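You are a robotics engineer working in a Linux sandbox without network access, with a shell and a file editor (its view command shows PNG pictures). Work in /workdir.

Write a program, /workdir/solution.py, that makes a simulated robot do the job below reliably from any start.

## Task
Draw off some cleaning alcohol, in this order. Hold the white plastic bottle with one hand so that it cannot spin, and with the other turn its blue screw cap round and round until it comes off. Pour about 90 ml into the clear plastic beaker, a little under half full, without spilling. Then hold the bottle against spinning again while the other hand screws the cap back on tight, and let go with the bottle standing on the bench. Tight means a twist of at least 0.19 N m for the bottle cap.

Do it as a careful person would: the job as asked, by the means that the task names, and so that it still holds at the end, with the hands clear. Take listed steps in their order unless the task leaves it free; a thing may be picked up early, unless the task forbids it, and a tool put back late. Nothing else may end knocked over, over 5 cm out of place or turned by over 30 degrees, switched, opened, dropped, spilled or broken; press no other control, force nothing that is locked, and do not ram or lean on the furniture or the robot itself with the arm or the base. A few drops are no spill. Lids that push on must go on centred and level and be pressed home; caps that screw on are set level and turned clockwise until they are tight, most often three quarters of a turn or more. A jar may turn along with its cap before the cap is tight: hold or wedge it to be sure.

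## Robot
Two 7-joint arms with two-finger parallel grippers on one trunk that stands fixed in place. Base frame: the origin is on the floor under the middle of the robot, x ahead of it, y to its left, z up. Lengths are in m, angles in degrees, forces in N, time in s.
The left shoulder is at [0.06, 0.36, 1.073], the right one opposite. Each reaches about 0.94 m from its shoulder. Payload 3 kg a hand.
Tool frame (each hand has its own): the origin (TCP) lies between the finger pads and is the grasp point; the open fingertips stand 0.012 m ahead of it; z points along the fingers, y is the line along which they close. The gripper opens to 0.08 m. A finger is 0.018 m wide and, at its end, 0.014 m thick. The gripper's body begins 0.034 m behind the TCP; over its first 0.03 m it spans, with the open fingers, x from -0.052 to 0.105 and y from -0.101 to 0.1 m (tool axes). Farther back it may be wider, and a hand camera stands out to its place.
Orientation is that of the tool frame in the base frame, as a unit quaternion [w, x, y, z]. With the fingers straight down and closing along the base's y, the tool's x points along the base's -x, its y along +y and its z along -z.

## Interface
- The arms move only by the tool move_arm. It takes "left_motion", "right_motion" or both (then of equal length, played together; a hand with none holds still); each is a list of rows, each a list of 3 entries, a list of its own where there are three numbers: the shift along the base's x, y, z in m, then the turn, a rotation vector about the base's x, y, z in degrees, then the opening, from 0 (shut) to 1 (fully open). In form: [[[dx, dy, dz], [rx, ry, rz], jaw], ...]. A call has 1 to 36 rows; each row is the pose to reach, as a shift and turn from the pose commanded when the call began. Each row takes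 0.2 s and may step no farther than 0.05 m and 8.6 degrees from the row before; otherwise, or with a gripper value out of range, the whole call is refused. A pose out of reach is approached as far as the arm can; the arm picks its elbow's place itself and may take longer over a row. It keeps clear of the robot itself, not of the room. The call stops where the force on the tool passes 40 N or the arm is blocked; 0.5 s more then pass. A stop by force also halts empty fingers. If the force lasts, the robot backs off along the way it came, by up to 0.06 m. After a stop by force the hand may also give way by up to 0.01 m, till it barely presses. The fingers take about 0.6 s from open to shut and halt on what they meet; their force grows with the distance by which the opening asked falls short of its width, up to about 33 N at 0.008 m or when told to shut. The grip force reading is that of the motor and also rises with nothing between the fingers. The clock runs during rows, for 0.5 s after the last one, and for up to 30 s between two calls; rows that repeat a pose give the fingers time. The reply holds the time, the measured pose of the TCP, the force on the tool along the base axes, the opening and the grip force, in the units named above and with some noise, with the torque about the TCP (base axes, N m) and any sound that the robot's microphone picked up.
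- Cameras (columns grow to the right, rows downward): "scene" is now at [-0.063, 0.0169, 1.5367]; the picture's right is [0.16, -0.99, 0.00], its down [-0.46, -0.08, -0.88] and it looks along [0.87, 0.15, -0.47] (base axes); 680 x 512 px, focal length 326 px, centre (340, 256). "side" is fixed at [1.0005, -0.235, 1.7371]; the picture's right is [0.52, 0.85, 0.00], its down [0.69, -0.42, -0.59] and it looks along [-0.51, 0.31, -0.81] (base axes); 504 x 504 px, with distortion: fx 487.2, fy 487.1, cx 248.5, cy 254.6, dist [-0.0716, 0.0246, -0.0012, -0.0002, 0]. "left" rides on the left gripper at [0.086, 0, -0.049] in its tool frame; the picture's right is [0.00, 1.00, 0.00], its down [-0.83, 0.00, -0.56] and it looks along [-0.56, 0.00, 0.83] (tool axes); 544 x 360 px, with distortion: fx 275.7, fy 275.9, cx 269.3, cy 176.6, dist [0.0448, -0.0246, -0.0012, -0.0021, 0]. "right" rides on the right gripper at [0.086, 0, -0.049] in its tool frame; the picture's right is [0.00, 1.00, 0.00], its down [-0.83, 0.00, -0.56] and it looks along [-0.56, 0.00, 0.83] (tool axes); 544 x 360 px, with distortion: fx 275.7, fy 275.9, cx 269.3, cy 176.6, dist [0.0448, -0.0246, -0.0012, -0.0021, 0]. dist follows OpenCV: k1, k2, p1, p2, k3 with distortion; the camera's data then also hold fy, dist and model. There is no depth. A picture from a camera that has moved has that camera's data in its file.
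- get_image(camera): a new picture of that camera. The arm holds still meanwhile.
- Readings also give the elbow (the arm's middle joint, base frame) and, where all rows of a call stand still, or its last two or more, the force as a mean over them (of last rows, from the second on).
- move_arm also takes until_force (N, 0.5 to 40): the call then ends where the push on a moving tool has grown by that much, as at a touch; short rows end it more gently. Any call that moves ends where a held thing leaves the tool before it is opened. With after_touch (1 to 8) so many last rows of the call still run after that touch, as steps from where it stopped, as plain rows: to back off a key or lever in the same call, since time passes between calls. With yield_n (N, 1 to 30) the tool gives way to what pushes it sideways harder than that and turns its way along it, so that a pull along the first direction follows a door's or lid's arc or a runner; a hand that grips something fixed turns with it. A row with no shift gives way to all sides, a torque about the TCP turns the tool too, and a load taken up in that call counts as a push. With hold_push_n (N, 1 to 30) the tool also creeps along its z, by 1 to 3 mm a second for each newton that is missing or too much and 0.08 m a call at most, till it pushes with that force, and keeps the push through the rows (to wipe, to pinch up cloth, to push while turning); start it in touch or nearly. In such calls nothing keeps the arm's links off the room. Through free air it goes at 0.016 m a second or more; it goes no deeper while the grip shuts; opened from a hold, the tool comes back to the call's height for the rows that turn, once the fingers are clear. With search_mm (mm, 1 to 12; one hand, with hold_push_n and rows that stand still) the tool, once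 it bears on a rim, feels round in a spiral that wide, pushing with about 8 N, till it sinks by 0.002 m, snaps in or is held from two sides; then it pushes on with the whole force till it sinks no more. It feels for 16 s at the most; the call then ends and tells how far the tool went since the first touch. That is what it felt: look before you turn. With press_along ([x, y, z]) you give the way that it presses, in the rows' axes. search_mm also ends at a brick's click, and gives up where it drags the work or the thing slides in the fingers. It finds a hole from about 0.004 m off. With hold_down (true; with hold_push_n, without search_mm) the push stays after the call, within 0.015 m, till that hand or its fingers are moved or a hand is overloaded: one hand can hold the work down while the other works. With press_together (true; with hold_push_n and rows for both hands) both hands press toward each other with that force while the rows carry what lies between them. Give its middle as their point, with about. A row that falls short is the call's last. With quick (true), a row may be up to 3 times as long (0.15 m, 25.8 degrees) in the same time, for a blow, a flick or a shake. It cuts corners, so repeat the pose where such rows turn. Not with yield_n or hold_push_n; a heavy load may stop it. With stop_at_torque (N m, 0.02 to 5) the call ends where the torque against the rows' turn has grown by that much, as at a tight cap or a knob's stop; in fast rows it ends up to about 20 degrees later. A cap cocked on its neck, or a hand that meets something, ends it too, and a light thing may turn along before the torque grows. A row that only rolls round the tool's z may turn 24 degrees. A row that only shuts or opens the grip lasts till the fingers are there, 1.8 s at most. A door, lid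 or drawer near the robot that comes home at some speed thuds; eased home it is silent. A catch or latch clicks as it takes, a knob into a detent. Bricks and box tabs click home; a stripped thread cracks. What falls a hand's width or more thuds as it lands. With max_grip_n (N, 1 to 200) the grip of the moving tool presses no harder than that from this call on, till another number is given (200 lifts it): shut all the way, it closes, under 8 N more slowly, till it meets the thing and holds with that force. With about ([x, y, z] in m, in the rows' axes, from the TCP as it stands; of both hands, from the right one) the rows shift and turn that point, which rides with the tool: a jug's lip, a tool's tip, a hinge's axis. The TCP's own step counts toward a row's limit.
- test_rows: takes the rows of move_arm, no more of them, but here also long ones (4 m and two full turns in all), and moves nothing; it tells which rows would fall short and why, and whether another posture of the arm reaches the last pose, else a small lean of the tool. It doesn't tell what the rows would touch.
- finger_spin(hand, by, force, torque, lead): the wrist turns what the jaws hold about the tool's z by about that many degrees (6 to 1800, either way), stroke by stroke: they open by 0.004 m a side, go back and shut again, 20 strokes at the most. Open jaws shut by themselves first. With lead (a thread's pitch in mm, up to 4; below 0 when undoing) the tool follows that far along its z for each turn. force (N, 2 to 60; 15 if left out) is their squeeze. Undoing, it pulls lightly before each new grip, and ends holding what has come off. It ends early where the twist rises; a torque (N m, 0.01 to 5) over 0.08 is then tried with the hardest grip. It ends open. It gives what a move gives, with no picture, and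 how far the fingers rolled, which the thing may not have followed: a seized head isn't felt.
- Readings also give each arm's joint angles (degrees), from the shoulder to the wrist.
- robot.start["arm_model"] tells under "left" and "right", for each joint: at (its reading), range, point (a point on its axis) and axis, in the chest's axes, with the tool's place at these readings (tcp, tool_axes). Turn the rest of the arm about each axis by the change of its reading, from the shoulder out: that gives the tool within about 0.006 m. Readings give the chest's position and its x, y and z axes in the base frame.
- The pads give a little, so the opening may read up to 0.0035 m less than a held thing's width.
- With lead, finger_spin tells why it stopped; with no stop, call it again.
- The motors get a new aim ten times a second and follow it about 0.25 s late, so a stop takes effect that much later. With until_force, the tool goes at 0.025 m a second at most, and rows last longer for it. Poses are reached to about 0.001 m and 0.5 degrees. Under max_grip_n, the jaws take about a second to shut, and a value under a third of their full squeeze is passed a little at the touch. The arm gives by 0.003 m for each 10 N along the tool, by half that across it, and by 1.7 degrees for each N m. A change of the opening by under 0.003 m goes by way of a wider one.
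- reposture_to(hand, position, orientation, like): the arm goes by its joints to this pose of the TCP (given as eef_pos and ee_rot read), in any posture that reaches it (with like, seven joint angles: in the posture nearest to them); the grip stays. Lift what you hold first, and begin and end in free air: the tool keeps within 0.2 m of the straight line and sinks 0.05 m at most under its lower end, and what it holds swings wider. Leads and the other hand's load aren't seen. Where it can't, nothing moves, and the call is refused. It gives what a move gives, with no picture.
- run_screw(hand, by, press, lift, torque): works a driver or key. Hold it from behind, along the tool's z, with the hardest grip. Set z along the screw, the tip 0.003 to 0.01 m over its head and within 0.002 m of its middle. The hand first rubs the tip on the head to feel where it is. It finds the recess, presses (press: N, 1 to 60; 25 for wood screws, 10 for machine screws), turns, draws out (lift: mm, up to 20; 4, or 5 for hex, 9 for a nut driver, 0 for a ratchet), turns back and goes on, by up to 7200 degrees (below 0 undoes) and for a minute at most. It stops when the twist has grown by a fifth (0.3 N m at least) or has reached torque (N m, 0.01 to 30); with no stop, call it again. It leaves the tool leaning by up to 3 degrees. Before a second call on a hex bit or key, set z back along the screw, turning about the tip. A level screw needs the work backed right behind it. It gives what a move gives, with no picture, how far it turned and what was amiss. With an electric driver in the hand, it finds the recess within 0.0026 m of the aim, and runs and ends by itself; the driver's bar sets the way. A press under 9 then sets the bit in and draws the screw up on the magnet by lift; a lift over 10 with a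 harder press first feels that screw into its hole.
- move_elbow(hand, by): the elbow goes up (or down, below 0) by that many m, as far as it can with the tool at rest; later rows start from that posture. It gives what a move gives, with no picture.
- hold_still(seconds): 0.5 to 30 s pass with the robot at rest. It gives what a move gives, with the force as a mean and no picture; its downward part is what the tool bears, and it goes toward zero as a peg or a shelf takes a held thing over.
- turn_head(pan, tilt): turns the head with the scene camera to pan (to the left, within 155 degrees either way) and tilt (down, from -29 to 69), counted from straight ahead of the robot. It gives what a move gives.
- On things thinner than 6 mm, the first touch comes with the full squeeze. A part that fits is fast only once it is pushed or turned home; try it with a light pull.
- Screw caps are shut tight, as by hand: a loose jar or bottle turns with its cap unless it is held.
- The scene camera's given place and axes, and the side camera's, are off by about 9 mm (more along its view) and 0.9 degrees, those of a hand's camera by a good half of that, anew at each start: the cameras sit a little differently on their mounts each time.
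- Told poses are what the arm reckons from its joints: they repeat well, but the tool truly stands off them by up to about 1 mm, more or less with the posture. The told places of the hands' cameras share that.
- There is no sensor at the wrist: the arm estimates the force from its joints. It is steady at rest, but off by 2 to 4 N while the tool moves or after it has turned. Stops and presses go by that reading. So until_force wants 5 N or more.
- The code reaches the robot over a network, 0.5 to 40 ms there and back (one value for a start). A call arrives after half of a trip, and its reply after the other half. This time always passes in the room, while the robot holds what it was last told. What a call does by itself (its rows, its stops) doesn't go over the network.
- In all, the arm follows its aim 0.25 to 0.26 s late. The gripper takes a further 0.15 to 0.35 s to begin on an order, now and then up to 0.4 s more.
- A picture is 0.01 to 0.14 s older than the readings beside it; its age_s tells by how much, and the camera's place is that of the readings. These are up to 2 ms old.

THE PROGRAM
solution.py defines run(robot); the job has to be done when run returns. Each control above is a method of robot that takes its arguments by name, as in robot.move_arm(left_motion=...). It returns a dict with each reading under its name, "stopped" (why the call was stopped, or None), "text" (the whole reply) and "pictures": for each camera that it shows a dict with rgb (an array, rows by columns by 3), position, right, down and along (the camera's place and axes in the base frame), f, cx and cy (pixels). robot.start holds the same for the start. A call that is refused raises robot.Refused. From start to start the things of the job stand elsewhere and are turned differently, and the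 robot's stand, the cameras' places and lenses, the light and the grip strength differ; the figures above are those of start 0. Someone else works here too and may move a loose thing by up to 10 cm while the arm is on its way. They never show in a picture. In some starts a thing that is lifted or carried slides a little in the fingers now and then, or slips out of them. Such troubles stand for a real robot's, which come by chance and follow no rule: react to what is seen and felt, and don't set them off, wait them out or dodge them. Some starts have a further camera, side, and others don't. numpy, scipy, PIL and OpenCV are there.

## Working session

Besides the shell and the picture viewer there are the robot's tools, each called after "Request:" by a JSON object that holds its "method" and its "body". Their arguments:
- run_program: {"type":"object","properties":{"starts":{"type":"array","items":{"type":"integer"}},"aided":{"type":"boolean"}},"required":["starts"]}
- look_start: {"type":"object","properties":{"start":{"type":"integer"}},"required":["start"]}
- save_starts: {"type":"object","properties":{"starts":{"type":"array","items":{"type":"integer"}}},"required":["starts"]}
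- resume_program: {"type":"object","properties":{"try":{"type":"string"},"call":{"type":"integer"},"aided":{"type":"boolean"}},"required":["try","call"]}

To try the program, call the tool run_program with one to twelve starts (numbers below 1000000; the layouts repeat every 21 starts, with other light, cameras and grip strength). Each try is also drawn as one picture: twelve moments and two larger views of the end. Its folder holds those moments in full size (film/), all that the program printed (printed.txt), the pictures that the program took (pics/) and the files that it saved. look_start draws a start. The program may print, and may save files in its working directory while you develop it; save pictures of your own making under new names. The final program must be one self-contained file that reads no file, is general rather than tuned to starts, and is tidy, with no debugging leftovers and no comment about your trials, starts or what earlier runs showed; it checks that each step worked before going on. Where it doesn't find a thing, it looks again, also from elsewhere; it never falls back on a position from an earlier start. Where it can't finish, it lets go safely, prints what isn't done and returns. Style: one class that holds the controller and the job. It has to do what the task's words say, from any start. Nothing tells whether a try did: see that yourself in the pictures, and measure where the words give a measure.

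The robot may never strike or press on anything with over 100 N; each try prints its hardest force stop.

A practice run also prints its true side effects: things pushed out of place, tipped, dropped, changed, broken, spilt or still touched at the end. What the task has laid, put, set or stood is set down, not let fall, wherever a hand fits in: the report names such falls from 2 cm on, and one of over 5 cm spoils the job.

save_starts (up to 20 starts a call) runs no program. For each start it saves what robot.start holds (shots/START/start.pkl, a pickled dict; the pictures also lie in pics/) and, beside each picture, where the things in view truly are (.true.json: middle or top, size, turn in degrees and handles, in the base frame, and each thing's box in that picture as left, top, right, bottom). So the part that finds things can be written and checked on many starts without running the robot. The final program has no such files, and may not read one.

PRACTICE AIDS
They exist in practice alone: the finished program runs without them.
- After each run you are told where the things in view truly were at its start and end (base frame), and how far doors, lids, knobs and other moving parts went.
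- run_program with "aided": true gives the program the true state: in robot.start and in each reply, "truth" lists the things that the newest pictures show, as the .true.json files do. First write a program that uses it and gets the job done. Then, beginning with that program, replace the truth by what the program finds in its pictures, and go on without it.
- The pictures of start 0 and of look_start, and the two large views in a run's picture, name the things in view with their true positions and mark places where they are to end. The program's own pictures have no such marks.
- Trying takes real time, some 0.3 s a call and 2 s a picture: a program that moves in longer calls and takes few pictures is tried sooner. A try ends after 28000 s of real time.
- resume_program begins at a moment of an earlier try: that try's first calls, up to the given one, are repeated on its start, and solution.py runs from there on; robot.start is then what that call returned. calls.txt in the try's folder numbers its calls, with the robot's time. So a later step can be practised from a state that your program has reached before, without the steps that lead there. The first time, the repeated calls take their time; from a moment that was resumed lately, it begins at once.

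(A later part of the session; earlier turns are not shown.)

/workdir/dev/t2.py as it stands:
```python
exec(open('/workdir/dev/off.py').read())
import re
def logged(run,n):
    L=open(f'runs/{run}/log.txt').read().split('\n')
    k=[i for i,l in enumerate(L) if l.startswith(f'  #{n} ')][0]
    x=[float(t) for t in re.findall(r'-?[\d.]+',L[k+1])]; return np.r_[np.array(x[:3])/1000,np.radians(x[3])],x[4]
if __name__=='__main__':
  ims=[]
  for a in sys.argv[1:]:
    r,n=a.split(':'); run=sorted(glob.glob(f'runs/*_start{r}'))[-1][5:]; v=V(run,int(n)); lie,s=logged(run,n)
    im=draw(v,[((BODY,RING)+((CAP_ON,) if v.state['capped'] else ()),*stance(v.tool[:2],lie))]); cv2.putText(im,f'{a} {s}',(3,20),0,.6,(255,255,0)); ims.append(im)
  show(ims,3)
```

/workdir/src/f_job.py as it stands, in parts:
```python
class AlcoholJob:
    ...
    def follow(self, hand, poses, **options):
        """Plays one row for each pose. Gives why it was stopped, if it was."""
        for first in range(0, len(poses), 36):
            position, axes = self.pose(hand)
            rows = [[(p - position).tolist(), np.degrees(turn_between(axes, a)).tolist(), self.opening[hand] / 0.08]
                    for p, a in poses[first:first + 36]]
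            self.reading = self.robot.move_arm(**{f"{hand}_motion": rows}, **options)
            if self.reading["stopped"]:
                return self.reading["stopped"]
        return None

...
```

View /workdir/dev/v.png

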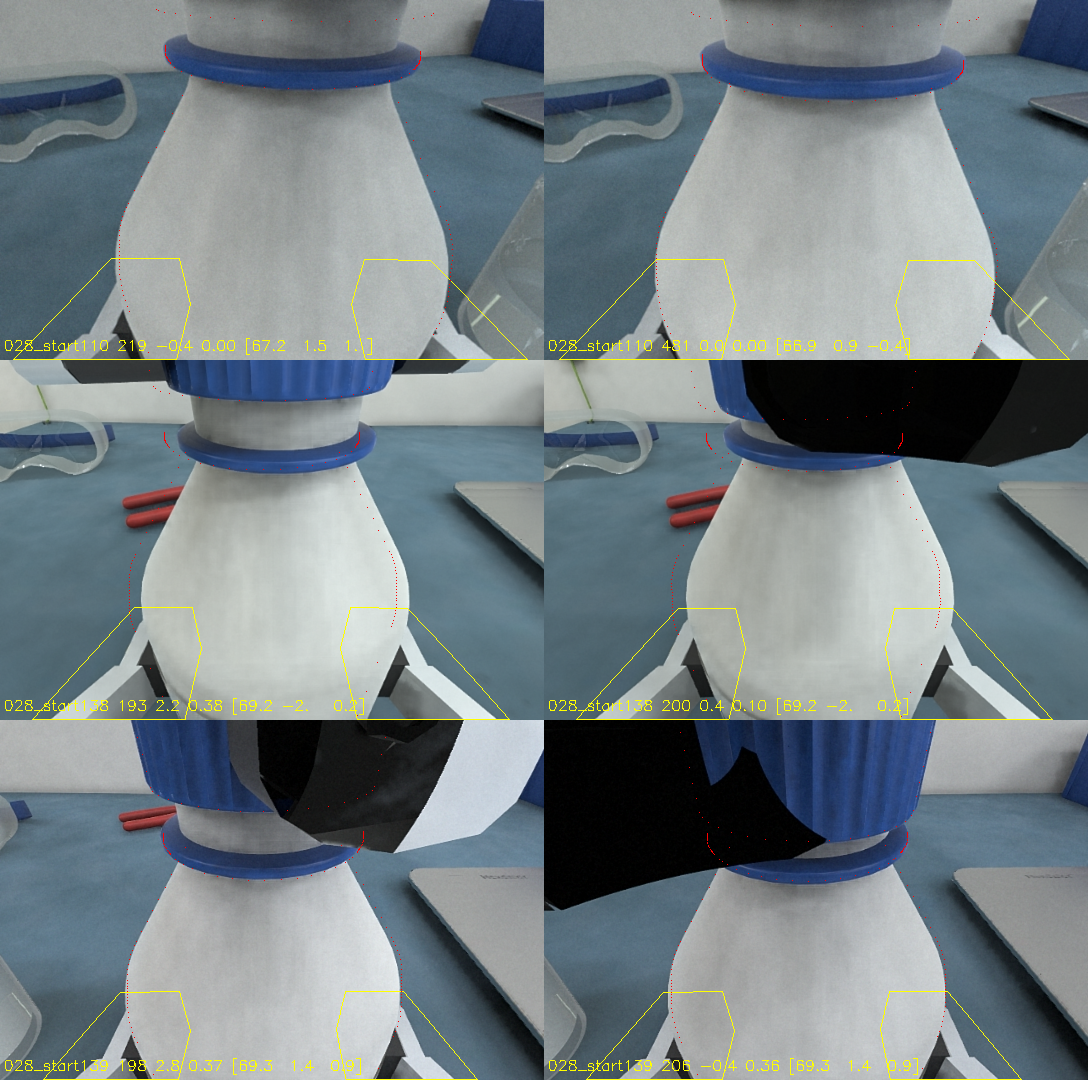

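```bash
cd /workdir && sed -n 34,135p runs/028_start137/log.txt | sed -E 's/follow<//; s/move_arm //' | cut -c1-210
```

```text
thing [0.9509 0.1602] 335 0.0
thing [ 0.9859 -0.476 ] 331 0.0
fetch 1000.0 8.2318 {'cost': 1.02, 'foot': [0.625, -0.025, 0.901], 'bearing': 65.827, 'lift': 0.018}
take {'cost': 3.625, 'hand': 'right', 'foot': [0.859, -0.056, 0.901], 'bearing': 35.827, 'height': 0.086, 'start': [-22, 16, 42, 105, 143, 28, 22], 'end': [-4, 53, 33, 76, 145, 31, 5]}
  #24 reposture_to left travel<park<take_bottle<fetch t 43.8 [0.6118, 0.311, 1.236] q [-1, -13, 7, 115, -3, 58, -105] F [-3.6, -2.2, 2.7] w 0.08 [] 
  #25 reposture_to left travel<park<take_bottle<fetch t 46.2 [0.4195, 0.4, 1.2496] q [-6, -35, 0, 126, 0, 89, -36] F [0.4, 0.0, 0.6] w 0.08 [] 
  #26 reposture_to right travel<take_bottle<fetch<hold_for_capping t 48.4 [0.7405, -0.1322, 1.178] q [-3, 11, 21, 105, 44, 28, -109] F [-0.1, 0.1, -0.6] w 0.08 [] 
  #27 reposture_to right travel<take_bottle<fetch<hold_for_capping t 50.8 [0.7465, -0.1222, 1.199] q [-10, 12, 29, 104, 91, 28, -38] F [2.9, 0.8, 1.0] w 0.08 [] 
  #28 reposture_to right travel<take_bottle<fetch<hold_for_capping t 52.9 [0.7571, -0.1297, 1.1809] q [-19, 15, 38, 105, 143, 29, 24] F [3.7, 2.2, 4.4] w 0.08 [] 
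  #29 right move<take_bottle<fetch t 55.0 [0.7708, -0.1193, 1.1031] q [-17, 24, 37, 105, 148, 34, 12] F [2.3, 2.1, 4.0] w 0.08 [] 
  #30 pic right picture<look<take_bottle<fetch 
confirm bottle [ 0.8583 -0.056   0.9009] 0.4616
confirm beaker [0.7337 0.0407 0.9009] 0.1777
confirm wide beaker [0.7341 0.0409 0.9009] 0.1913
  #31 right move<take_bottle<fetch t 57.8 [0.7894, -0.1063, 0.9873] q [-12, 39, 32, 101, 149, 42, 3] F [3.2, 2.5, 3.9] w 0.08 [] 
  #32 pic right picture<look<take_bottle<fetch 
confirm bottle [ 0.8585 -0.0559  0.9009] 0.4741
confirm beaker [0.7358 0.0511 0.9009] 0.3343
  #33 right move<take_bottle<fetch t 59.5 [0.8213, -0.0835, 0.9868] q [-8, 44, 32, 91, 147, 38, 4] F [2.7, 1.7, 4.1] w 0.08 [] 
  #34 pic right picture<look<take_bottle<fetch 
confirm bottle [ 0.8583 -0.0561  0.9009] 0.4842
confirm beaker [0.7338 0.0383 0.9009] 0.1361
confirm wide beaker [0.8646 0.0512 0.9009] 0.2268
  #35 right move<take_bottle<fetch t 62.2 [0.8593, -0.0556, 0.9869] q [-3, 52, 30, 76, 145, 31, 7] F [4.3, 2.9, 4.3] w 0.08 [] 
  #36 right move<take_bottle<fetch t 63.1 [0.8581, -0.0561, 0.9868] q [-3, 52, 30, 77, 146, 32, 6] F [2.4, 2.5, 4.5] w 0.08 [] 
  #37 right jaws<take_bottle<fetch<hold_for_capping t 64.4 [0.8581, -0.0561, 0.9868] q [-3, 52, 30, 77, 146, 32, 6] F [2.5, 1.1, 4.3] w 0.064 [] 
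  #38 right jaws<take_bottle<fetch<hold_for_capping t 66.0 [0.8582, -0.0565, 0.9871] q [-3, 52, 30, 77, 146, 32, 5] F [3.0, 1.6, 4.2] w 0.0565 [] 
  #39 pic right picture<look<see_in_hand<take_bottle 
in hand [45.8 -0.4  1.4] 0.0 0.61
  #40 right move<carry<set_down t 69.0 [0.8579, -0.056, 1.0048] q [-3, 50, 30, 77, 146, 30, 6] F [1.4, 2.6, 3.9] w 0.0558 [] 
  #41 pic right picture<look<see_in_hand<check_grip 
in hand [27.9  0.4  1.4] 0.1 0.56
SETBACK the bottle has slid in the fingers
  #42 left jaws<clear_hands<run<run t 71.8 [0.4198, 0.3999, 1.2497] q [-6, -35, 0, 126, 0, 89, -37] F [0.0, -0.6, 0.8] w 0.08 [] 
  #43 pic right picture<look<see_in_hand<check_grip 
in hand [27.9  0.4  1.4] 0.1 0.56
  #44 right move<carry<set_down t 75.8 [0.8588, -0.0562, 1.0228] q [-3, 49, 31, 76, 146, 29, 7] F [2.5, 2.4, 2.5] w 0.0557 [] 
  #45 right move<carry<set_down t 76.7 [0.8574, -0.0561, 1.0225] q [-3, 49, 31, 77, 146, 29, 7] F [3.0, 1.2, 1.1] w 0.0557 [] 
  #46 pic right picture<look<see_in_hand<check_grip 
in hand [27.6 -0.3  2.4] 0.8 0.56
  #47 right move<carry<set_down t 80.6 [0.8578, -0.0546, 1.0237] q [-6, 51, 34, 76, 114, 34, 32] F [2.6, 2.0, 3.0] w 0.0557 [] 
  #48 right move<carry<set_down t 81.5 [0.8592, -0.0555, 1.023] q [-6, 51, 34, 75, 114, 33, 31] F [1.6, 1.9, 0.9] w 0.0557 [] 
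  #49 pic right picture<look<see_in_hand<check_grip 
in hand [27.9 -0.   2.3] 0.8 0.56
  #50 right move<set_down<stand_bottle_nearby t 84.4 [0.8579, -0.0555, 1.012] q [-6, 52, 34, 76, 115, 34, 30] F [2.7, 1.8, 0.9] w 0.0557 [] 
  #51 right move<set_down<stand_bottle_nearby t 85.3 [0.8591, -0.0547, 1.0119] q [-6, 52, 34, 75, 115, 34, 30] F [2.7, 1.9, 2.4] w 0.0557 [] 
  #52 right touch_down<set_down<stand_bottle_nearby t 88.7 [0.8597, -0.0554, 1.0049] q [-6, 53, 34, 75, 114, 34, 30] F [-0.7, -0.2, -0.7] w 0.0557 ["stopped in row 14 (right hand): the force on the tool changed
  #53 right jaws<let_go<set_down<stand_bottle_nearby t 90.1 [0.8597, -0.0555, 1.0049] q [-6, 53, 34, 75, 114, 34, 30] F [0.7, 0.0, 0.1] w 0.0598 [] 
  #54 right jaws<let_go<set_down<stand_bottle_nearby t 91.5 [0.8598, -0.0555, 1.0049] q [-6, 53, 34, 75, 114, 34, 30] F [0.0, -0.4, -0.3] w 0.0638 [] 
  #55 right jaws<let_go<set_down<stand_bottle_nearby t 92.8 [0.8598, -0.0555, 1.0049] q [-6, 53, 34, 75, 114, 34, 30] F [-0.4, -0.1, -0.6] w 0.0798 [] 
  #56 right move<let_go<set_down t 95.6 [0.8063, -0.1206, 1.0052] q [-18, 42, 36, 95, 118, 42, 25] F [-0.5, 0.0, 0.2] w 0.0798 [] 
  #57 right move<let_go<set_down t 96.5 [0.8056, -0.1217, 1.0043] q [-18, 42, 36, 96, 118, 43, 25] F [0.4, 0.4, -1.1] w 0.0798 [] 
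  #58 pic right picture<look<let_go<set_down 
  #59 right move<rise<let_go t 99.2 [0.8059, -0.1214, 1.1812] q [-19, 27, 38, 93, 111, 35, 45] F [-0.4, 0.6, -0.9] w 0.0798 [] 
confirm bottle [ 0.8631 -0.0586  0.9009] 0.4411
  #60 reposture_to right travel<park<clear_hands<run t 100.9 [0.7043, -0.1337, 1.2372] q [-15, 6, 26, 104, 74, 53, 18] F [-0.7, -1.3, -0.7] w 0.0798 [] 
  #61 reposture_to right travel<park<clear_hands<run t 102.5 [0.5755, -0.232, 1.2424] q [-10, -14, 13, 115, 37, 71, -9] F [-1.7, -0.1, -3.1] w 0.0798 [] 
  #62 reposture_to right travel<park<clear_hands<run t 104.1 [0.4195, -0.4004, 1.2501] q [-6, -35, 0, 125, 0, 89, -36] F [-1.8, -3.0, -4.6] w 0.0798 [] 
  #63 reposture_to left travel<survey<run<run t 105.8 [0.4805, 0.2595, 1.2502] q [11, -24, 2, 117, 1, 84, -2] F [-1.3, 0.4, 0.4] w 0.08 [] 
  #64 pic left picture<survey<run<run 
  #65 left move<survey<run t 108.9 [0.5798, 0.2006, 1.2401] q [18, -9, -1, 107, 1, 73, -49] F [-4.1, -0.7, 2.4] w 0.08 [] 
  #66 pic left picture<survey<run<run 
  #67 left move<survey<run t 111.7 [0.6801, 0.2501, 1.2296] q [15, 3, -5, 96, -1, 66, -94] F [-5.1, -1.8, 2.7] w 0.08 [] 
  #68 pic left picture<survey<run<run 
  #69 left move<survey<run t 115.2 [0.7599, 0.3197, 1.2298] q [9, 5, -6, 106, -4, 28, -153] F [-5.7, -2.5, 3.6] w 0.08 [] 
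  #70 pic left picture<survey<run<run 
  #71 left move<survey<run t 117.6 [0.6993, 0.1899, 1.2305] q [14, -2, 1, 112, 0, 30, -180] F [-5.6, -2.2, 3.2] w 0.08 [] 
  #72 left move<survey<run t 118.5 [0.7004, 0.1897, 1.2292] q [14, -2, 1, 113, 0, 29, -180] F [-5.7, -2.0, 3.6] w 0.08 [] 
  #73 pic left picture<survey<run<run 
  #74 reposture_to right travel<survey<run<run t 120.4 [0.4798, -0.1793, 1.25] q [20, -20, 3, 114, 1, 84, 7] F [-2.7, -2.0, -3.5] w 0.0798 [] 
  #75 pic right picture<survey<run<run 
  #76 right move<survey<run t 123.5 [0.5805, -0.1211, 1.24] q [24, -4, 1, 101, 0, 73, -40] F [-2.0, -1.7, -5.1] w 0.0798 [] 
  #77 right move<survey<run t 124.5 [0.5798, -0.1198, 1.2398] q [24, -4, 1, 102, 0, 73, -40] F [-2.7, -1.6, -4.7] w 0.0798 [] 
  #78 pic right picture<survey<run<run 
  #79 right move<survey<run t 127.2 [0.6803, -0.1694, 1.2297] q [20, 7, -2, 91, -4, 68, -86] F [-2.9, -1.8, -5.4] w 0.0798 [] 
  #80 pic right picture<survey<run<run 
  #81 right move<survey<run t 130.8 [0.7592, -0.2405, 1.2305] q [13, 6, -3, 103, -14, 30, -140] F [-2.8, -3.5, -6.6] w 0.0798 [] 
  #82 right move<survey<run t 131.7 [0.7604, -0.2393, 1.2299] q [13, 7, -3, 102, -12, 30, -142] F [-3.8, -3.2, -6.5] w 0.0798 [] 
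  #83 pic right picture<survey<run<run 
  #84 right move<survey<run t 134.0 [0.6996, -0.1105, 1.2303] q [17, 3, 5, 107, -10, 30, -166] F [-3.8, -3.4, -7.0] w 0.0798 [] 
  #85 right move<survey<run t 134.9 [0.7007, -0.1105, 1.2301] q [17, 3, 5, 107, -9, 31, -168] F [-4.1, -3.4, -5.6] w 0.0798 [] 
  #86 pic right picture<survey<run<run 
survey bottle [ 0.8635 -0.0589  0.9009] 0.3793
capped 0.0006 0.6155
survey beaker [0.7339 0.038  0.9009] 0.511
thing [ 0.7505 -0.2028] 1532 0.0
thing [ 0.7383 -0.4667] 12 0.0
thing [ 0.7704 -0.4013] 12 0.01
thing [ 0.8225 -0.4325] 18 0.02
thing [0.939  0.3987] 553 0.36
thing [0.9515 0.1596] 349 0.0
thing [ 0.986  -0.4745] 346 0.0
fetch 1000.0 8.438 {'cost': 0.98, 'foot': [0.625, -0.025, 0.901], 'bearing': 65.534, 'lift': 0.018}
take {'cost': 3.633, 'hand': 'right', 'foot': [0.864, -0.059, 0.901], 'bearing': 35.534, 'height': 0.086, 'start': [-22, 17, 42, 104, 143, 28, 22], 'end': [-4, 54, 33, 75, 144, 30, 5]}
  #87 reposture_to left travel<park<take_bottle<fetch t 146.6 [0.5852, 0.322, 1.2433] q [4, -18, 1, 119, 0, 59, -108] F [-3.8, -2.5, 3.4] w 0.08 [] 
  #88 reposture_to left travel<park<take_bottle<fetch t 148.9 [0.4196, 0.3997, 1.2498] q [-6, -35, 0, 126, 0, 89, -36] F [-0.4, -0.3, 1.0] w 0.08 [] 
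  #89 reposture_to right travel<take_bottle<fetch<hold_for_capping t 150.8 [0.7088, -0.0966, 1.2034] q [7, 6, 15, 106, 29, 30, -120] F [-2.0, -3.5, -5.4] w 0.0798 [] 
  #90 reposture_to right travel<take_bottle<fetch<hold_for_capping t 152.6 [0.7236, -0.0937, 1.1941] q [-1, 10, 22, 105, 67, 30, -72] F [0.3, -1.0, -4.8] w 0.0798 [] 
  #91 reposture_to right travel<take_bottle<fetch<hold_for_capping t 154.6 [0.7432, -0.1059, 1.2109] q [-9, 11, 29, 103, 102, 29, -20] F [-0.5, 0.8, -1.5] w 0.0798 [] 
  #92 reposture_to right travel<take_bottle<fetch<hold_for_capping t 156.3 [0.7625, -0.132, 1.181] q [-21, 16, 40, 104, 143, 28, 23] F [0.4, 0.2, 0.7] w 0.0798 [] 
  #93 right move<take_bottle<fetch t 158.4 [0.7741, -0.1217, 1.1032] q [-18, 25, 37, 104, 147, 34, 13] F [-2.2, 1.1, -0.1] w 0.0798 [] 
  #94 right move<take_bottle<fetch t 159.3 [0.7749, -0.1228, 1.103] q [-18, 25, 37, 104, 147, 34, 13] F [-0.7, 1.2, 0.1] w 0.0798 [] 
```

View /workdir/runs/028_start137/film.png

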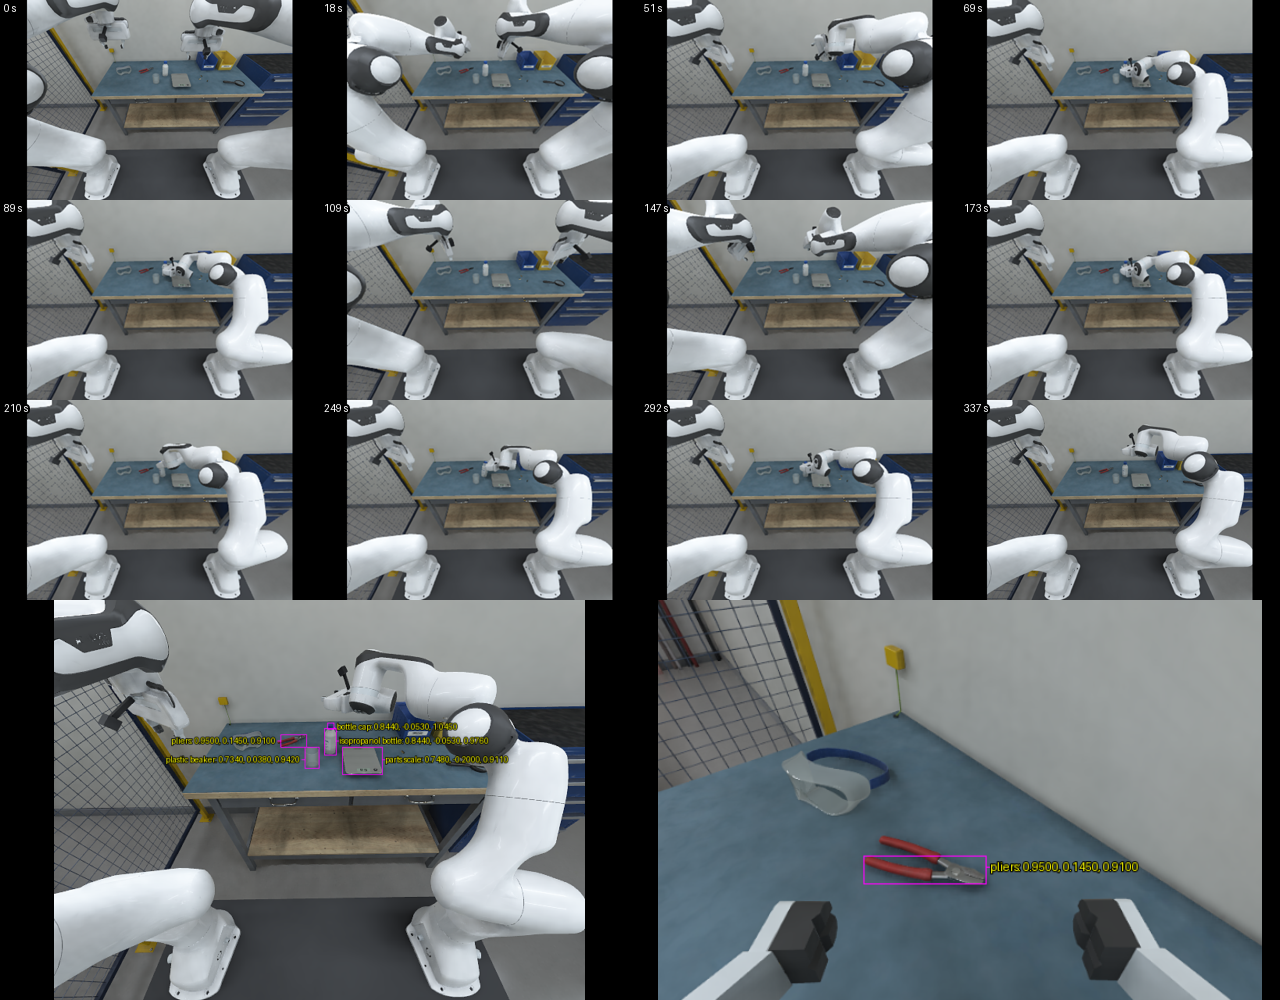

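```bash
cd /workdir && sed -n 150,250p runs/028_start137/log.txt | grep -v -E " pic |left jaws|left jaws" | sed -E 's/follow<//; s/move_arm //; s/, /,/g' | cut -c1-170; python dev/t2.py $(grep "pic.*see_in_hand" runs/028_start137/log.txt | awk '{print "137:" substr($1,2)}' | sed -n '6,17p')
```

```text
  #102 right move<take_bottle<fetch t 168.0 [0.8638,-0.0585,0.9873] q [-2,53,30,75,144,31,7] F [0.2,1.1,-0.2] w 0.0798 [] 
  #103 right jaws<take_bottle<fetch<hold_for_capping t 169.3 [0.8638,-0.0586,0.9874] q [-2,53,30,75,144,31,7] F [0.2,1.6,-0.8] w 0.0638 [] 
  #104 right jaws<take_bottle<fetch<hold_for_capping t 171.0 [0.8639,-0.0587,0.9875] q [-3,53,30,75,144,31,7] F [0.2,1.5,0.0] w 0.057 [] 
in hand [45.4 -0.3  0.3] 0.0 0.6
  #106 right move<carry<set_down t 173.4 [0.8636,-0.0587,1.0044] q [-3,51,30,75,144,30,8] F [-0.1,1.0,-0.3] w 0.0571 [] 
in hand [28.3 -0.   0.2] -0.2 0.56
SETBACK the bottle has slid in the fingers
in hand [28.2  0.   0.2] 0.0 0.56
  #110 right move<carry<set_down t 180.7 [0.8643,-0.0588,1.0287] q [-3,50,31,75,144,28,8] F [0.2,0.0,7.8] w 0.0389 [] 
SETBACK the right hand didn't get there (it fell short)
in hand [ 5.3  0.1 -0.6] -8.1 0.47
SETBACK the bottle has slid in the fingers
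in hand [ 5.1  0.1 -0.6] -6.4 0.45
  #115 right move<carry<set_down t 188.1 [0.8643,-0.0587,1.0397] q [-3,49,31,74,144,26,9] F [-0.5,-1.1,-3.0] w 0.031 [] 
SETBACK the right hand didn't get there (it fell short)
in hand [17.8 -0.1 -7.5] -30.4 0.45
SETBACK the bottle has slid in the fingers
in hand [17.4 -0.1 -7.4] -31.0 0.51
  #120 right move<carry<set_down t 195.9 [0.8639,-0.0588,1.037] q [-3,49,31,74,144,27,9] F [-0.9,-0.9,6.3] w 0.031 [] 
  #121 right move<carry<set_down t 196.8 [0.8639,-0.0588,1.037] q [-3,49,31,74,144,27,9] F [-1.7,-1.1,11.6] w 0.031 [] 
in hand [17.9 -0.1 -7.8] -31.7 0.5
  #123 right move<carry<set_down t 201.6 [0.8484,-0.0136,1.0398] q [10,46,21,73,69,14,84] F [8.4,-5.4,18.8] w 0.033 [] 
SETBACK the right hand didn't get there (it fell short)
in hand [12.2 -1.6 -5.2] -13.6 0.56
SETBACK the bottle has slid in the fingers
in hand [12.4 -1.8 -5.3] -12.4 0.55
  #128 right move<carry<set_down t 209.8 [0.844,-0.0075,1.0461] q [11,45,20,74,67,16,89] F [-0.2,0.6,-1.9] w 0.0307 [] 
SETBACK the right hand didn't get there (it fell short)
in hand [12.3 -0.5 -6. ] -10.7 0.55
  #131 right move<carry<set_down t 214.6 [0.844,-0.0072,1.041] q [11,46,20,74,68,16,88] F [-0.5,0.3,1.8] w 0.0307 [] 
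  #132 right move<carry<set_down t 215.5 [0.8438,-0.0075,1.041] q [11,46,20,74,68,16,88] F [-0.4,0.5,5.9] w 0.0307 [] 
in hand [12.3 -0.3 -5.9] -11.1 0.56
  #134 right move<carry<set_down t 219.9 [0.8445,-0.0498,1.0415] q [-11,51,44,77,103,22,39] F [-7.4,4.5,11.4] w 0.0306 [] 
  #135 right move<carry<set_down t 220.8 [0.8466,-0.0506,1.0413] q [-11,51,44,77,103,22,38] F [-7.4,6.6,16.3] w 0.0306 [] 
in hand [12.1  0.1 -5.2] -11.4 0.55
  #137 right move<set_down<stand_bottle_nearby t 223.9 [0.8461,-0.0504,1.0411] q [-11,51,44,77,104,22,36] F [-8.5,9.5,35.3] w 0.0307 [] 
SETBACK the right hand didn't get there (it fell short)
in hand [12.4  0.1 -5.4] -11.3 0.54
  #140 right move<carry<set_down t 229.3 [0.8474,-0.0508,1.0414] q [-11,51,44,77,104,22,37] F [-1.8,0.6,3.1] w 0.0307 ['stops so far: 1,the hardest at 41 N','stopped in r
SETBACK the right hand didn't get there (stopped in row 3 (right hand): the force on the tool passed its limit at 41 N (the readings are from after the stop); the command
in hand [12.1  0.1 -4.9] -11.4 0.55
  #143 right move<carry<set_down t 234.9 [0.8476,-0.0507,1.0413] q [-11,51,44,77,104,22,36] F [-2.9,0.0,7.1] w 0.0307 ['stops so far: 1,the hardest at 41 N'] 
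  #144 right move<carry<set_down t 235.8 [0.8477,-0.0503,1.0413] q [-11,51,44,77,104,22,36] F [-3.2,-0.8,9.2] w 0.0307 ['stops so far: 1,the hardest at 41 N'] 
in hand [12.1  0.3 -5.1] -11.2 0.55
  #146 right move<carry<set_down t 239.5 [0.8467,-0.053,1.0413] q [-10,52,38,75,81,38,56] F [-1.4,2.7,13.5] w 0.0306 ['stops so far: 1,the hardest at 41 N'] 
  #147 right move<carry<set_down t 240.4 [0.8473,-0.0532,1.0411] q [-10,52,37,74,80,38,58] F [-2.4,5.7,16.2] w 0.0307 ['stops so far: 1,the hardest at 41 N'] 
in hand [12.4  0.3 -5.4] -11.2 0.55
  #149 right move<set_down<stand_bottle_nearby t 243.5 [0.8468,-0.0537,1.0411] q [-10,52,38,75,81,38,56] F [-4.3,3.6,38.5] w 0.0307 ['stops so far: 1,the hardest at 41 N'
SETBACK the right hand didn't get there (it fell short)
in hand [12.2  0.  -5.2] -11.4 0.55
  #152 right move<carry<set_down t 248.7 [0.8478,-0.0541,1.0412] q [-10,52,38,75,81,38,56] F [-2.3,-0.1,4.1] w 0.0306 ['stops so far: 2,the hardest at 42 N','stopped in r
SETBACK the right hand didn't get there (stopped in row 3 (right hand): the force on the tool passed its limit at 42 N (the readings are from after the stop); the command
in hand [12.1 -0.1 -5.2] -11.5 0.55
  #155 right move<carry<set_down t 254.1 [0.8479,-0.0539,1.0412] q [-10,52,38,75,81,38,56] F [-1.4,0.2,6.1] w 0.0306 ['stops so far: 2,the hardest at 42 N'] 
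  #156 right move<carry<set_down t 255.0 [0.8482,-0.054,1.0412] q [-10,52,38,74,81,38,56] F [-2.9,0.4,9.5] w 0.0306 ['stops so far: 2,the hardest at 42 N'] 
in hand [12.1 -0.  -5.2] -11.4 0.55
  #158 right move<carry<set_down t 258.9 [0.8492,-0.032,1.0404] q [-8,52,44,74,104,19,36] F [3.1,-3.5,11.9] w 0.0302 ['stops so far: 2,the hardest at 42 N'] 
  #159 right move<carry<set_down t 259.8 [0.8483,-0.031,1.0406] q [-8,52,44,74,103,19,36] F [6.9,-5.4,16.0] w 0.0302 ['stops so far: 2,the hardest at 42 N'] 
in hand [12.5 -0.3 -4.7] -12.3 0.49
  #161 right move<set_down<stand_bottle_nearby t 262.6 [0.8476,-0.0303,1.0406] q [-8,52,44,74,103,19,36] F [9.5,-7.0,33.1] w 0.0304 ['stops so far: 2,the hardest at 42 N'
SETBACK the right hand didn't get there (it fell short)
in hand [12.7 -0.3 -4.6] -12.3 0.48
  #164 right move<carry<set_down t 267.1 [0.847,-0.0297,1.0404] q [-8,52,44,74,104,19,36] F [7.5,-8.1,38.0] w 0.0304 ['stops so far: 2,the hardest at 42 N'] 
  #165 right move<carry<set_down t 268.0 [0.8486,-0.0304,1.0405] q [-8,52,44,74,103,19,36] F [0.5,-1.1,5.2] w 0.0304 ['stops so far: 3,the hardest at 42 N','stopped in ro
in hand [11.2 -0.5 -3.4] -13.0 0.49
```

View /workdir/dev/v.png

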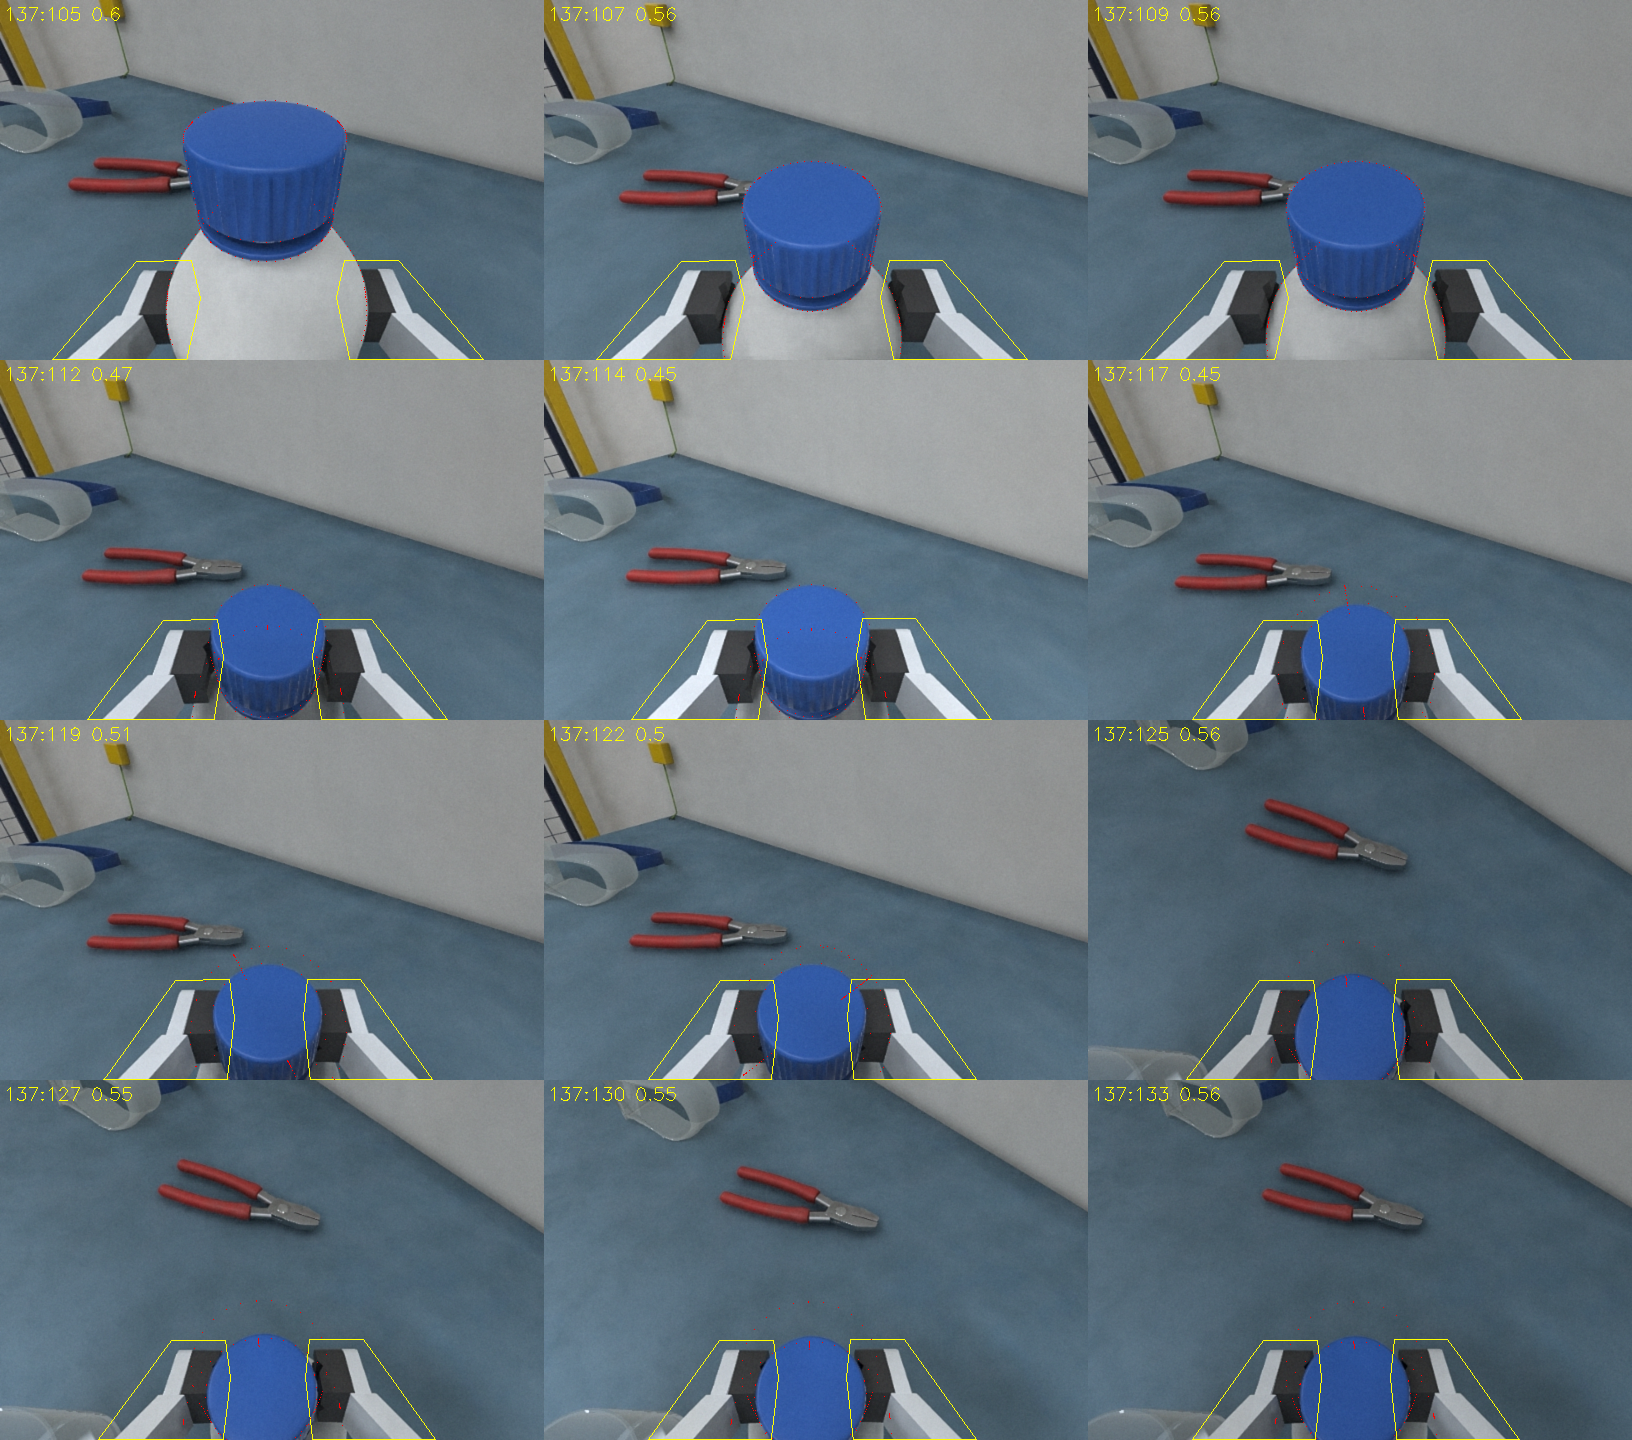

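```bash
cd /workdir && grep -E "SETBACK|^in hand|^take|^fetch|touch_down|^pour |^survey bottle|confirm wide bottle" runs/028_start143/log.txt | sed -E 's/follow<//; s/move_arm //; s/, /,/g; s/ q \[[^]]*\]//' | cut -c1-150 | head -60; echo; grep -E "SETBACK|^take|^fetch|^pour |^survey b" runs/028_start142/log.txt | cut -c1-200; for r in runs/028_*; do echo $r $(grep -E "^level|^tilt" $r/log.txt | awk '/^tilt/{printf "[%.1f] ",$2} /^level/{printf "%s(%d) ",$4,$3*1000}' | cut -c1-330); done; cat runs/02[678]_*/log.txt | grep "touch_down<set_down" | grep -o "stopped in row [0-9]*" | sort | uniq -c
```

```text
survey bottle [0.8778 0.1122 0.9016] 0.3759
fetch 1000.0 5.5754 {'cost': 0.27,'foot': [0.725,0.175,0.902],'bearing': -61.846,'lift': 0.018}
take {'cost': 1.522,'hand': 'left','foot': [0.878,0.112,0.902],'bearing': -61.846,'height': 0.078,'start': [3,26,-5,90,105,67,61],'end': [9,55,-1,70,1
in hand [52.6  1.4 -0.2] 0.0 0.57
in hand [34.1  0.7  0.5] -0.9 0.58
SETBACK the bottle has slid in the fingers
in hand [34.   0.6  0.6] -0.7 0.57
in hand [34.   0.5 -0.2] 0.1 0.57
in hand [34.   0.6 -0. ] -0.0 0.57
  #53 left touch_down<set_down<stand_bottle_nearby t 86.5 [0.8769,0.1117,0.9979] F [0.6,0.5,1.6] w 0.0558 ["stopped in row 14 (left hand): the force o
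survey bottle [0.8761 0.1105 0.9016] 0.3783
fetch 1000.0 5.8603 {'cost': 0.312,'foot': [0.725,0.175,0.902],'bearing': -61.991,'lift': 0.018}
take {'cost': 1.673,'hand': 'left','foot': [0.876,0.11,0.902],'bearing': -61.991,'height': 0.078,'start': [3,26,-5,91,105,67,61],'end': [9,55,-1,70,11
in hand [53.3  0.6  0.3] 0.0 0.58
in hand [52.9  0.7  0. ] 0.6 0.58
in hand [34.9  4.6  6. ] -13.3 0.49
SETBACK the bottle has slid in the fingers
in hand [34.6  4.7  6.3] -13.6 0.5
in hand [34.7  5.   6.2] -13.4 0.5
in hand [33.4  5.   7.4] -13.2 0.48
  #118 left touch_down<set_down<stand_bottle_nearby t 193.5 [0.7996,0.1713,1.001] F [1.4,-0.5,0.5] w 0.0567 ["stopped in row 16 (left hand): the force
confirm wide bottle [0.8075 0.1743 0.9016] 0.3935
SETBACK the bottle is no longer seen where it was
survey bottle [0.8077 0.1736 0.9016] 0.3673
fetch 1000.0 5.8914 {'cost': 0.494,'foot': [0.725,0.175,0.902],'bearing': -73.989,'lift': 0.018}
take {'cost': 1.569,'hand': 'left','foot': [0.808,0.174,0.902],'bearing': -43.989,'height': 0.078,'start': [4,3,-4,120,120,53,46],'end': [8,36,-1,101,
in hand [52.4  1.3  1. ] 0.0 0.58
in hand [35.3  0.5  0.8] 0.6 0.59
SETBACK the bottle has slid in the fingers
in hand [35.2  0.5  0.9] 0.6 0.58
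in hand [35.1  0.6  0.9] 0.5 0.58
in hand [35.5  0.6  1. ] 0.6 0.58
  #179 left touch_down<set_down<stand_bottle_nearby t 297.2 [0.7999,0.1981,0.9968] F [1.2,-0.1,-0.7] w 0.0561 ["stopped in row 15 (left hand): the for
survey bottle [0.7996 0.1967 0.9016] 0.3749
fetch 1000.0 5.9746 {'cost': 0.488,'foot': [0.75,0.175,0.902],'bearing': -87.444,'lift': 0.018}
take {'cost': 1.589,'hand': 'left','foot': [0.8,0.197,0.902],'bearing': -72.444,'height': 0.078,'start': [-8,24,-6,94,94,88,62],'end': [-1,44,-1,89,10
in hand [52.5  0.8 -0.1] 0.0 0.58
in hand [52.1  0.7 -0.1] 0.8 0.58
in hand [52.3  0.9 -0.3] 0.9 0.58
  #233 left touch_down<set_down<fetch t 387.4 [0.7504,0.1728,0.9798] F [0.5,-0.1,-1.0] w 0.0573 ["stopped in row 15 (left hand): the force on the tool
take {'cost': 3.669,'hand': 'right','foot': [0.75,0.175,0.902],'bearing': 7.79,'height': 0.062,'start': [9,26,48,100,-129,60,-59],'end': [19,61,36,73,
in hand [70.6  0.   0.2] 0.0 0.65
  #276 left touch_down<lay_cap_aside<uncap t 501.4 [0.7497,0.399,0.9146] F [-0.4,-1.3,2.8] w 0.0309 ["stopped in row 19 (left hand): the force on the 
pour {'cost': 2.479,'style': [-11.893,-1.0,5.0,-30.0],'lift': 0.018,'end': [2,27,25,111,-134,58,-135]} watch 1.8591 [0.7376 0.0692 1.1283] [ 15.  19. 
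in hand [69.9 -0.1  0.3] 1.5 0.64
in hand [69.9  0.1  1.3] 1.0 0.66
in hand [70.   0.1  1.5] 1.3 0.66
in hand [70.  -0.3  1.2] 1.1 0.65
in hand [70.3  0.2  1.4] 0.8 0.65
in hand [69.7 -0.2  2.6] 1.7 0.55
in hand [69.8  0.1  1.6] 1.1 0.64
in hand [70.  -0.1  1.6] 1.3 0.63
in hand [69.9 -0.   2. ] 1.2 0.64
in hand [69.9 -0.3  1.8] 1.4 0.64
in hand [69.7 -0.3  1.5] 1.3 0.64
in hand [69.9 -0.4  2. ] 1.2 0.64
in hand [69.9 -0.2  1.7] 1.5 0.64
in hand [69.8 -0.4  1.7] 1.5 0.64
in hand [69.5 -0.4  1.8] 1.3 0.64
in hand [69.8 -0.6  2.2] 1.4 0.64

survey bottle [ 0.7753 -0.0511  0.9019] 0.3458
survey beaker [ 0.9557 -0.2045  0.9019] 0.4743
fetch 1000.0 6.8677 {'cost': 0.27, 'foot': [0.65, 0.0, 0.902], 'bearing': -74.9, 'lift': 0.018}
take {'cost': 1.522, 'hand': 'left', 'foot': [0.775, -0.051, 0.902], 'bearing': -74.9, 'height': 0.078, 'start': [16, 21, -5, 98, 105, 68, 59], 'end': [21, 49, -1, 80, 115, 63, 45]}
take {'cost': 4.67, 'hand': 'right', 'foot': [0.65, 0.0, 0.902], 'bearing': 1.388, 'height': 0.062, 'start': [44, -10, 4, 135, -118, 55, -45], 'end': [39, 27, 1, 119, -136, 64, -23]}
SETBACK found no way to pour into the beaker
survey bottle [ 0.6496 -0.001   0.9019] 0.3497
survey beaker [ 0.9556 -0.2045  0.9019] 0.481
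take {'cost': 3.081, 'hand': 'right', 'foot': [0.65, -0.001, 0.902], 'bearing': -28.668, 'height': 0.062, 'start': [15, 20, 51, 109, -102, 101, -59], 'end': [15, 43, 38, 106, -118, 98, -43]}
pour {'cost': 2.727, 'style': [-26.156, -1.0, 35.0, 0.0], 'lift': 0.042, 'end': [2, 48, 10, 68, -73, 38, -191]} watch 2.5588 [ 0.8489 -0.0017  1.1008] [-5. 37. 33. 76. 69. 32. 81.]
take {'cost': 0.451, 'hand': 'right', 'foot': [0.651, -0.007, 0.902], 'bearing': -14.154, 'height': 0.062, 'start': [48, 0, 7, 125, -102, 73, -53], 'end': [42, 30, 1, 114, -118, 72, -31]}
runs/028_start110 0(1) [79.5] 0(1) [82.0] 0(2) [84.5] 27(51) [87.0] 50(68) [89.2] 68(70) [90.5] 85(91) [90.9] 89(61) 89(75)
runs/028_start124 0(0) [79.5] 0(4) [82.0] 11(39) [84.5] 29(94) [87.0] 54(95) [89.0] 74(93) [90.0] 83(100) [90.4] 86(101) [90.8] 89(99) 92(52)
runs/028_start135 0(-1) [79.5] 0(0) [82.0] 0(15) [84.5] 26(61) [87.0] 49(100) [89.3] 71(102) [90.4] 79(105) [91.1] 88(67) 87(68)
runs/028_start136 0(2) [79.5] 0(0) [82.0] 9(38) [84.5] 32(68) [87.0] 51(86) [89.2] 73(90) [90.2] 81(99) [90.7] 90(69) 90(71)
runs/028_start137
runs/028_start138 0(-1) [79.5] 0(-1) [82.0] 0(4) [84.5] 24(35) [87.0] 54(47) [89.0] 71(46) [90.1] 74(69) [91.0] 88(48) 89(50)
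runs/028_start139 0(1) [79.5] 0(0) [82.0] 0(0) [84.5] 30(58) [87.0] 51(68) [89.2] 68(99) [90.4] 78(99) [91.1] 87(115) 91(79)
runs/028_start140 0(1) [79.5] 0(1) [82.0] 0(0) [84.5] 32(51) [87.0] 50(51) [89.2] 73(53) [90.2] 88(54) 88(56)
runs/028_start141 0(0) [79.5] 0(4) [82.0] 0(5) [84.5] 20(82) [87.0] 45(90) [89.5] 67(90) [90.8] 81(97) [91.3] 84(102) [91.7] 87(72) 87(73)
runs/028_start142 0(5) [79.5] 0(0) [82.0] 0(6) [84.5] 29(55) [87.0] 48(50) [89.4] 74(63) [90.3] 85(60) [90.7] 87(52) [91.1] 87(74) 91(66)
runs/028_start143 0(-1) [79.5] 0(1) [82.0] 0(1) [84.5] 28(62) [87.0] 49(71) [89.3] 73(76) [90.3] 81(82) [90.8] 87(72) [91.2] 87(105) 91(63)
runs/028_start144 0(1) [79.5] 0(1) [82.0] 0(9) [84.5] 28(64) [87.0] 55(49) [89.0] 76(65) [89.8] 80(67) [90.3] 81(70) [90.8] 85(92) [91.2] 91(90) 96(62)
      6 stopped in row 12
     24 stopped in row 13
     29 stopped in row 14
     16 stopped in row 15
      3 stopped in row 16
      2 stopped in row 18
```

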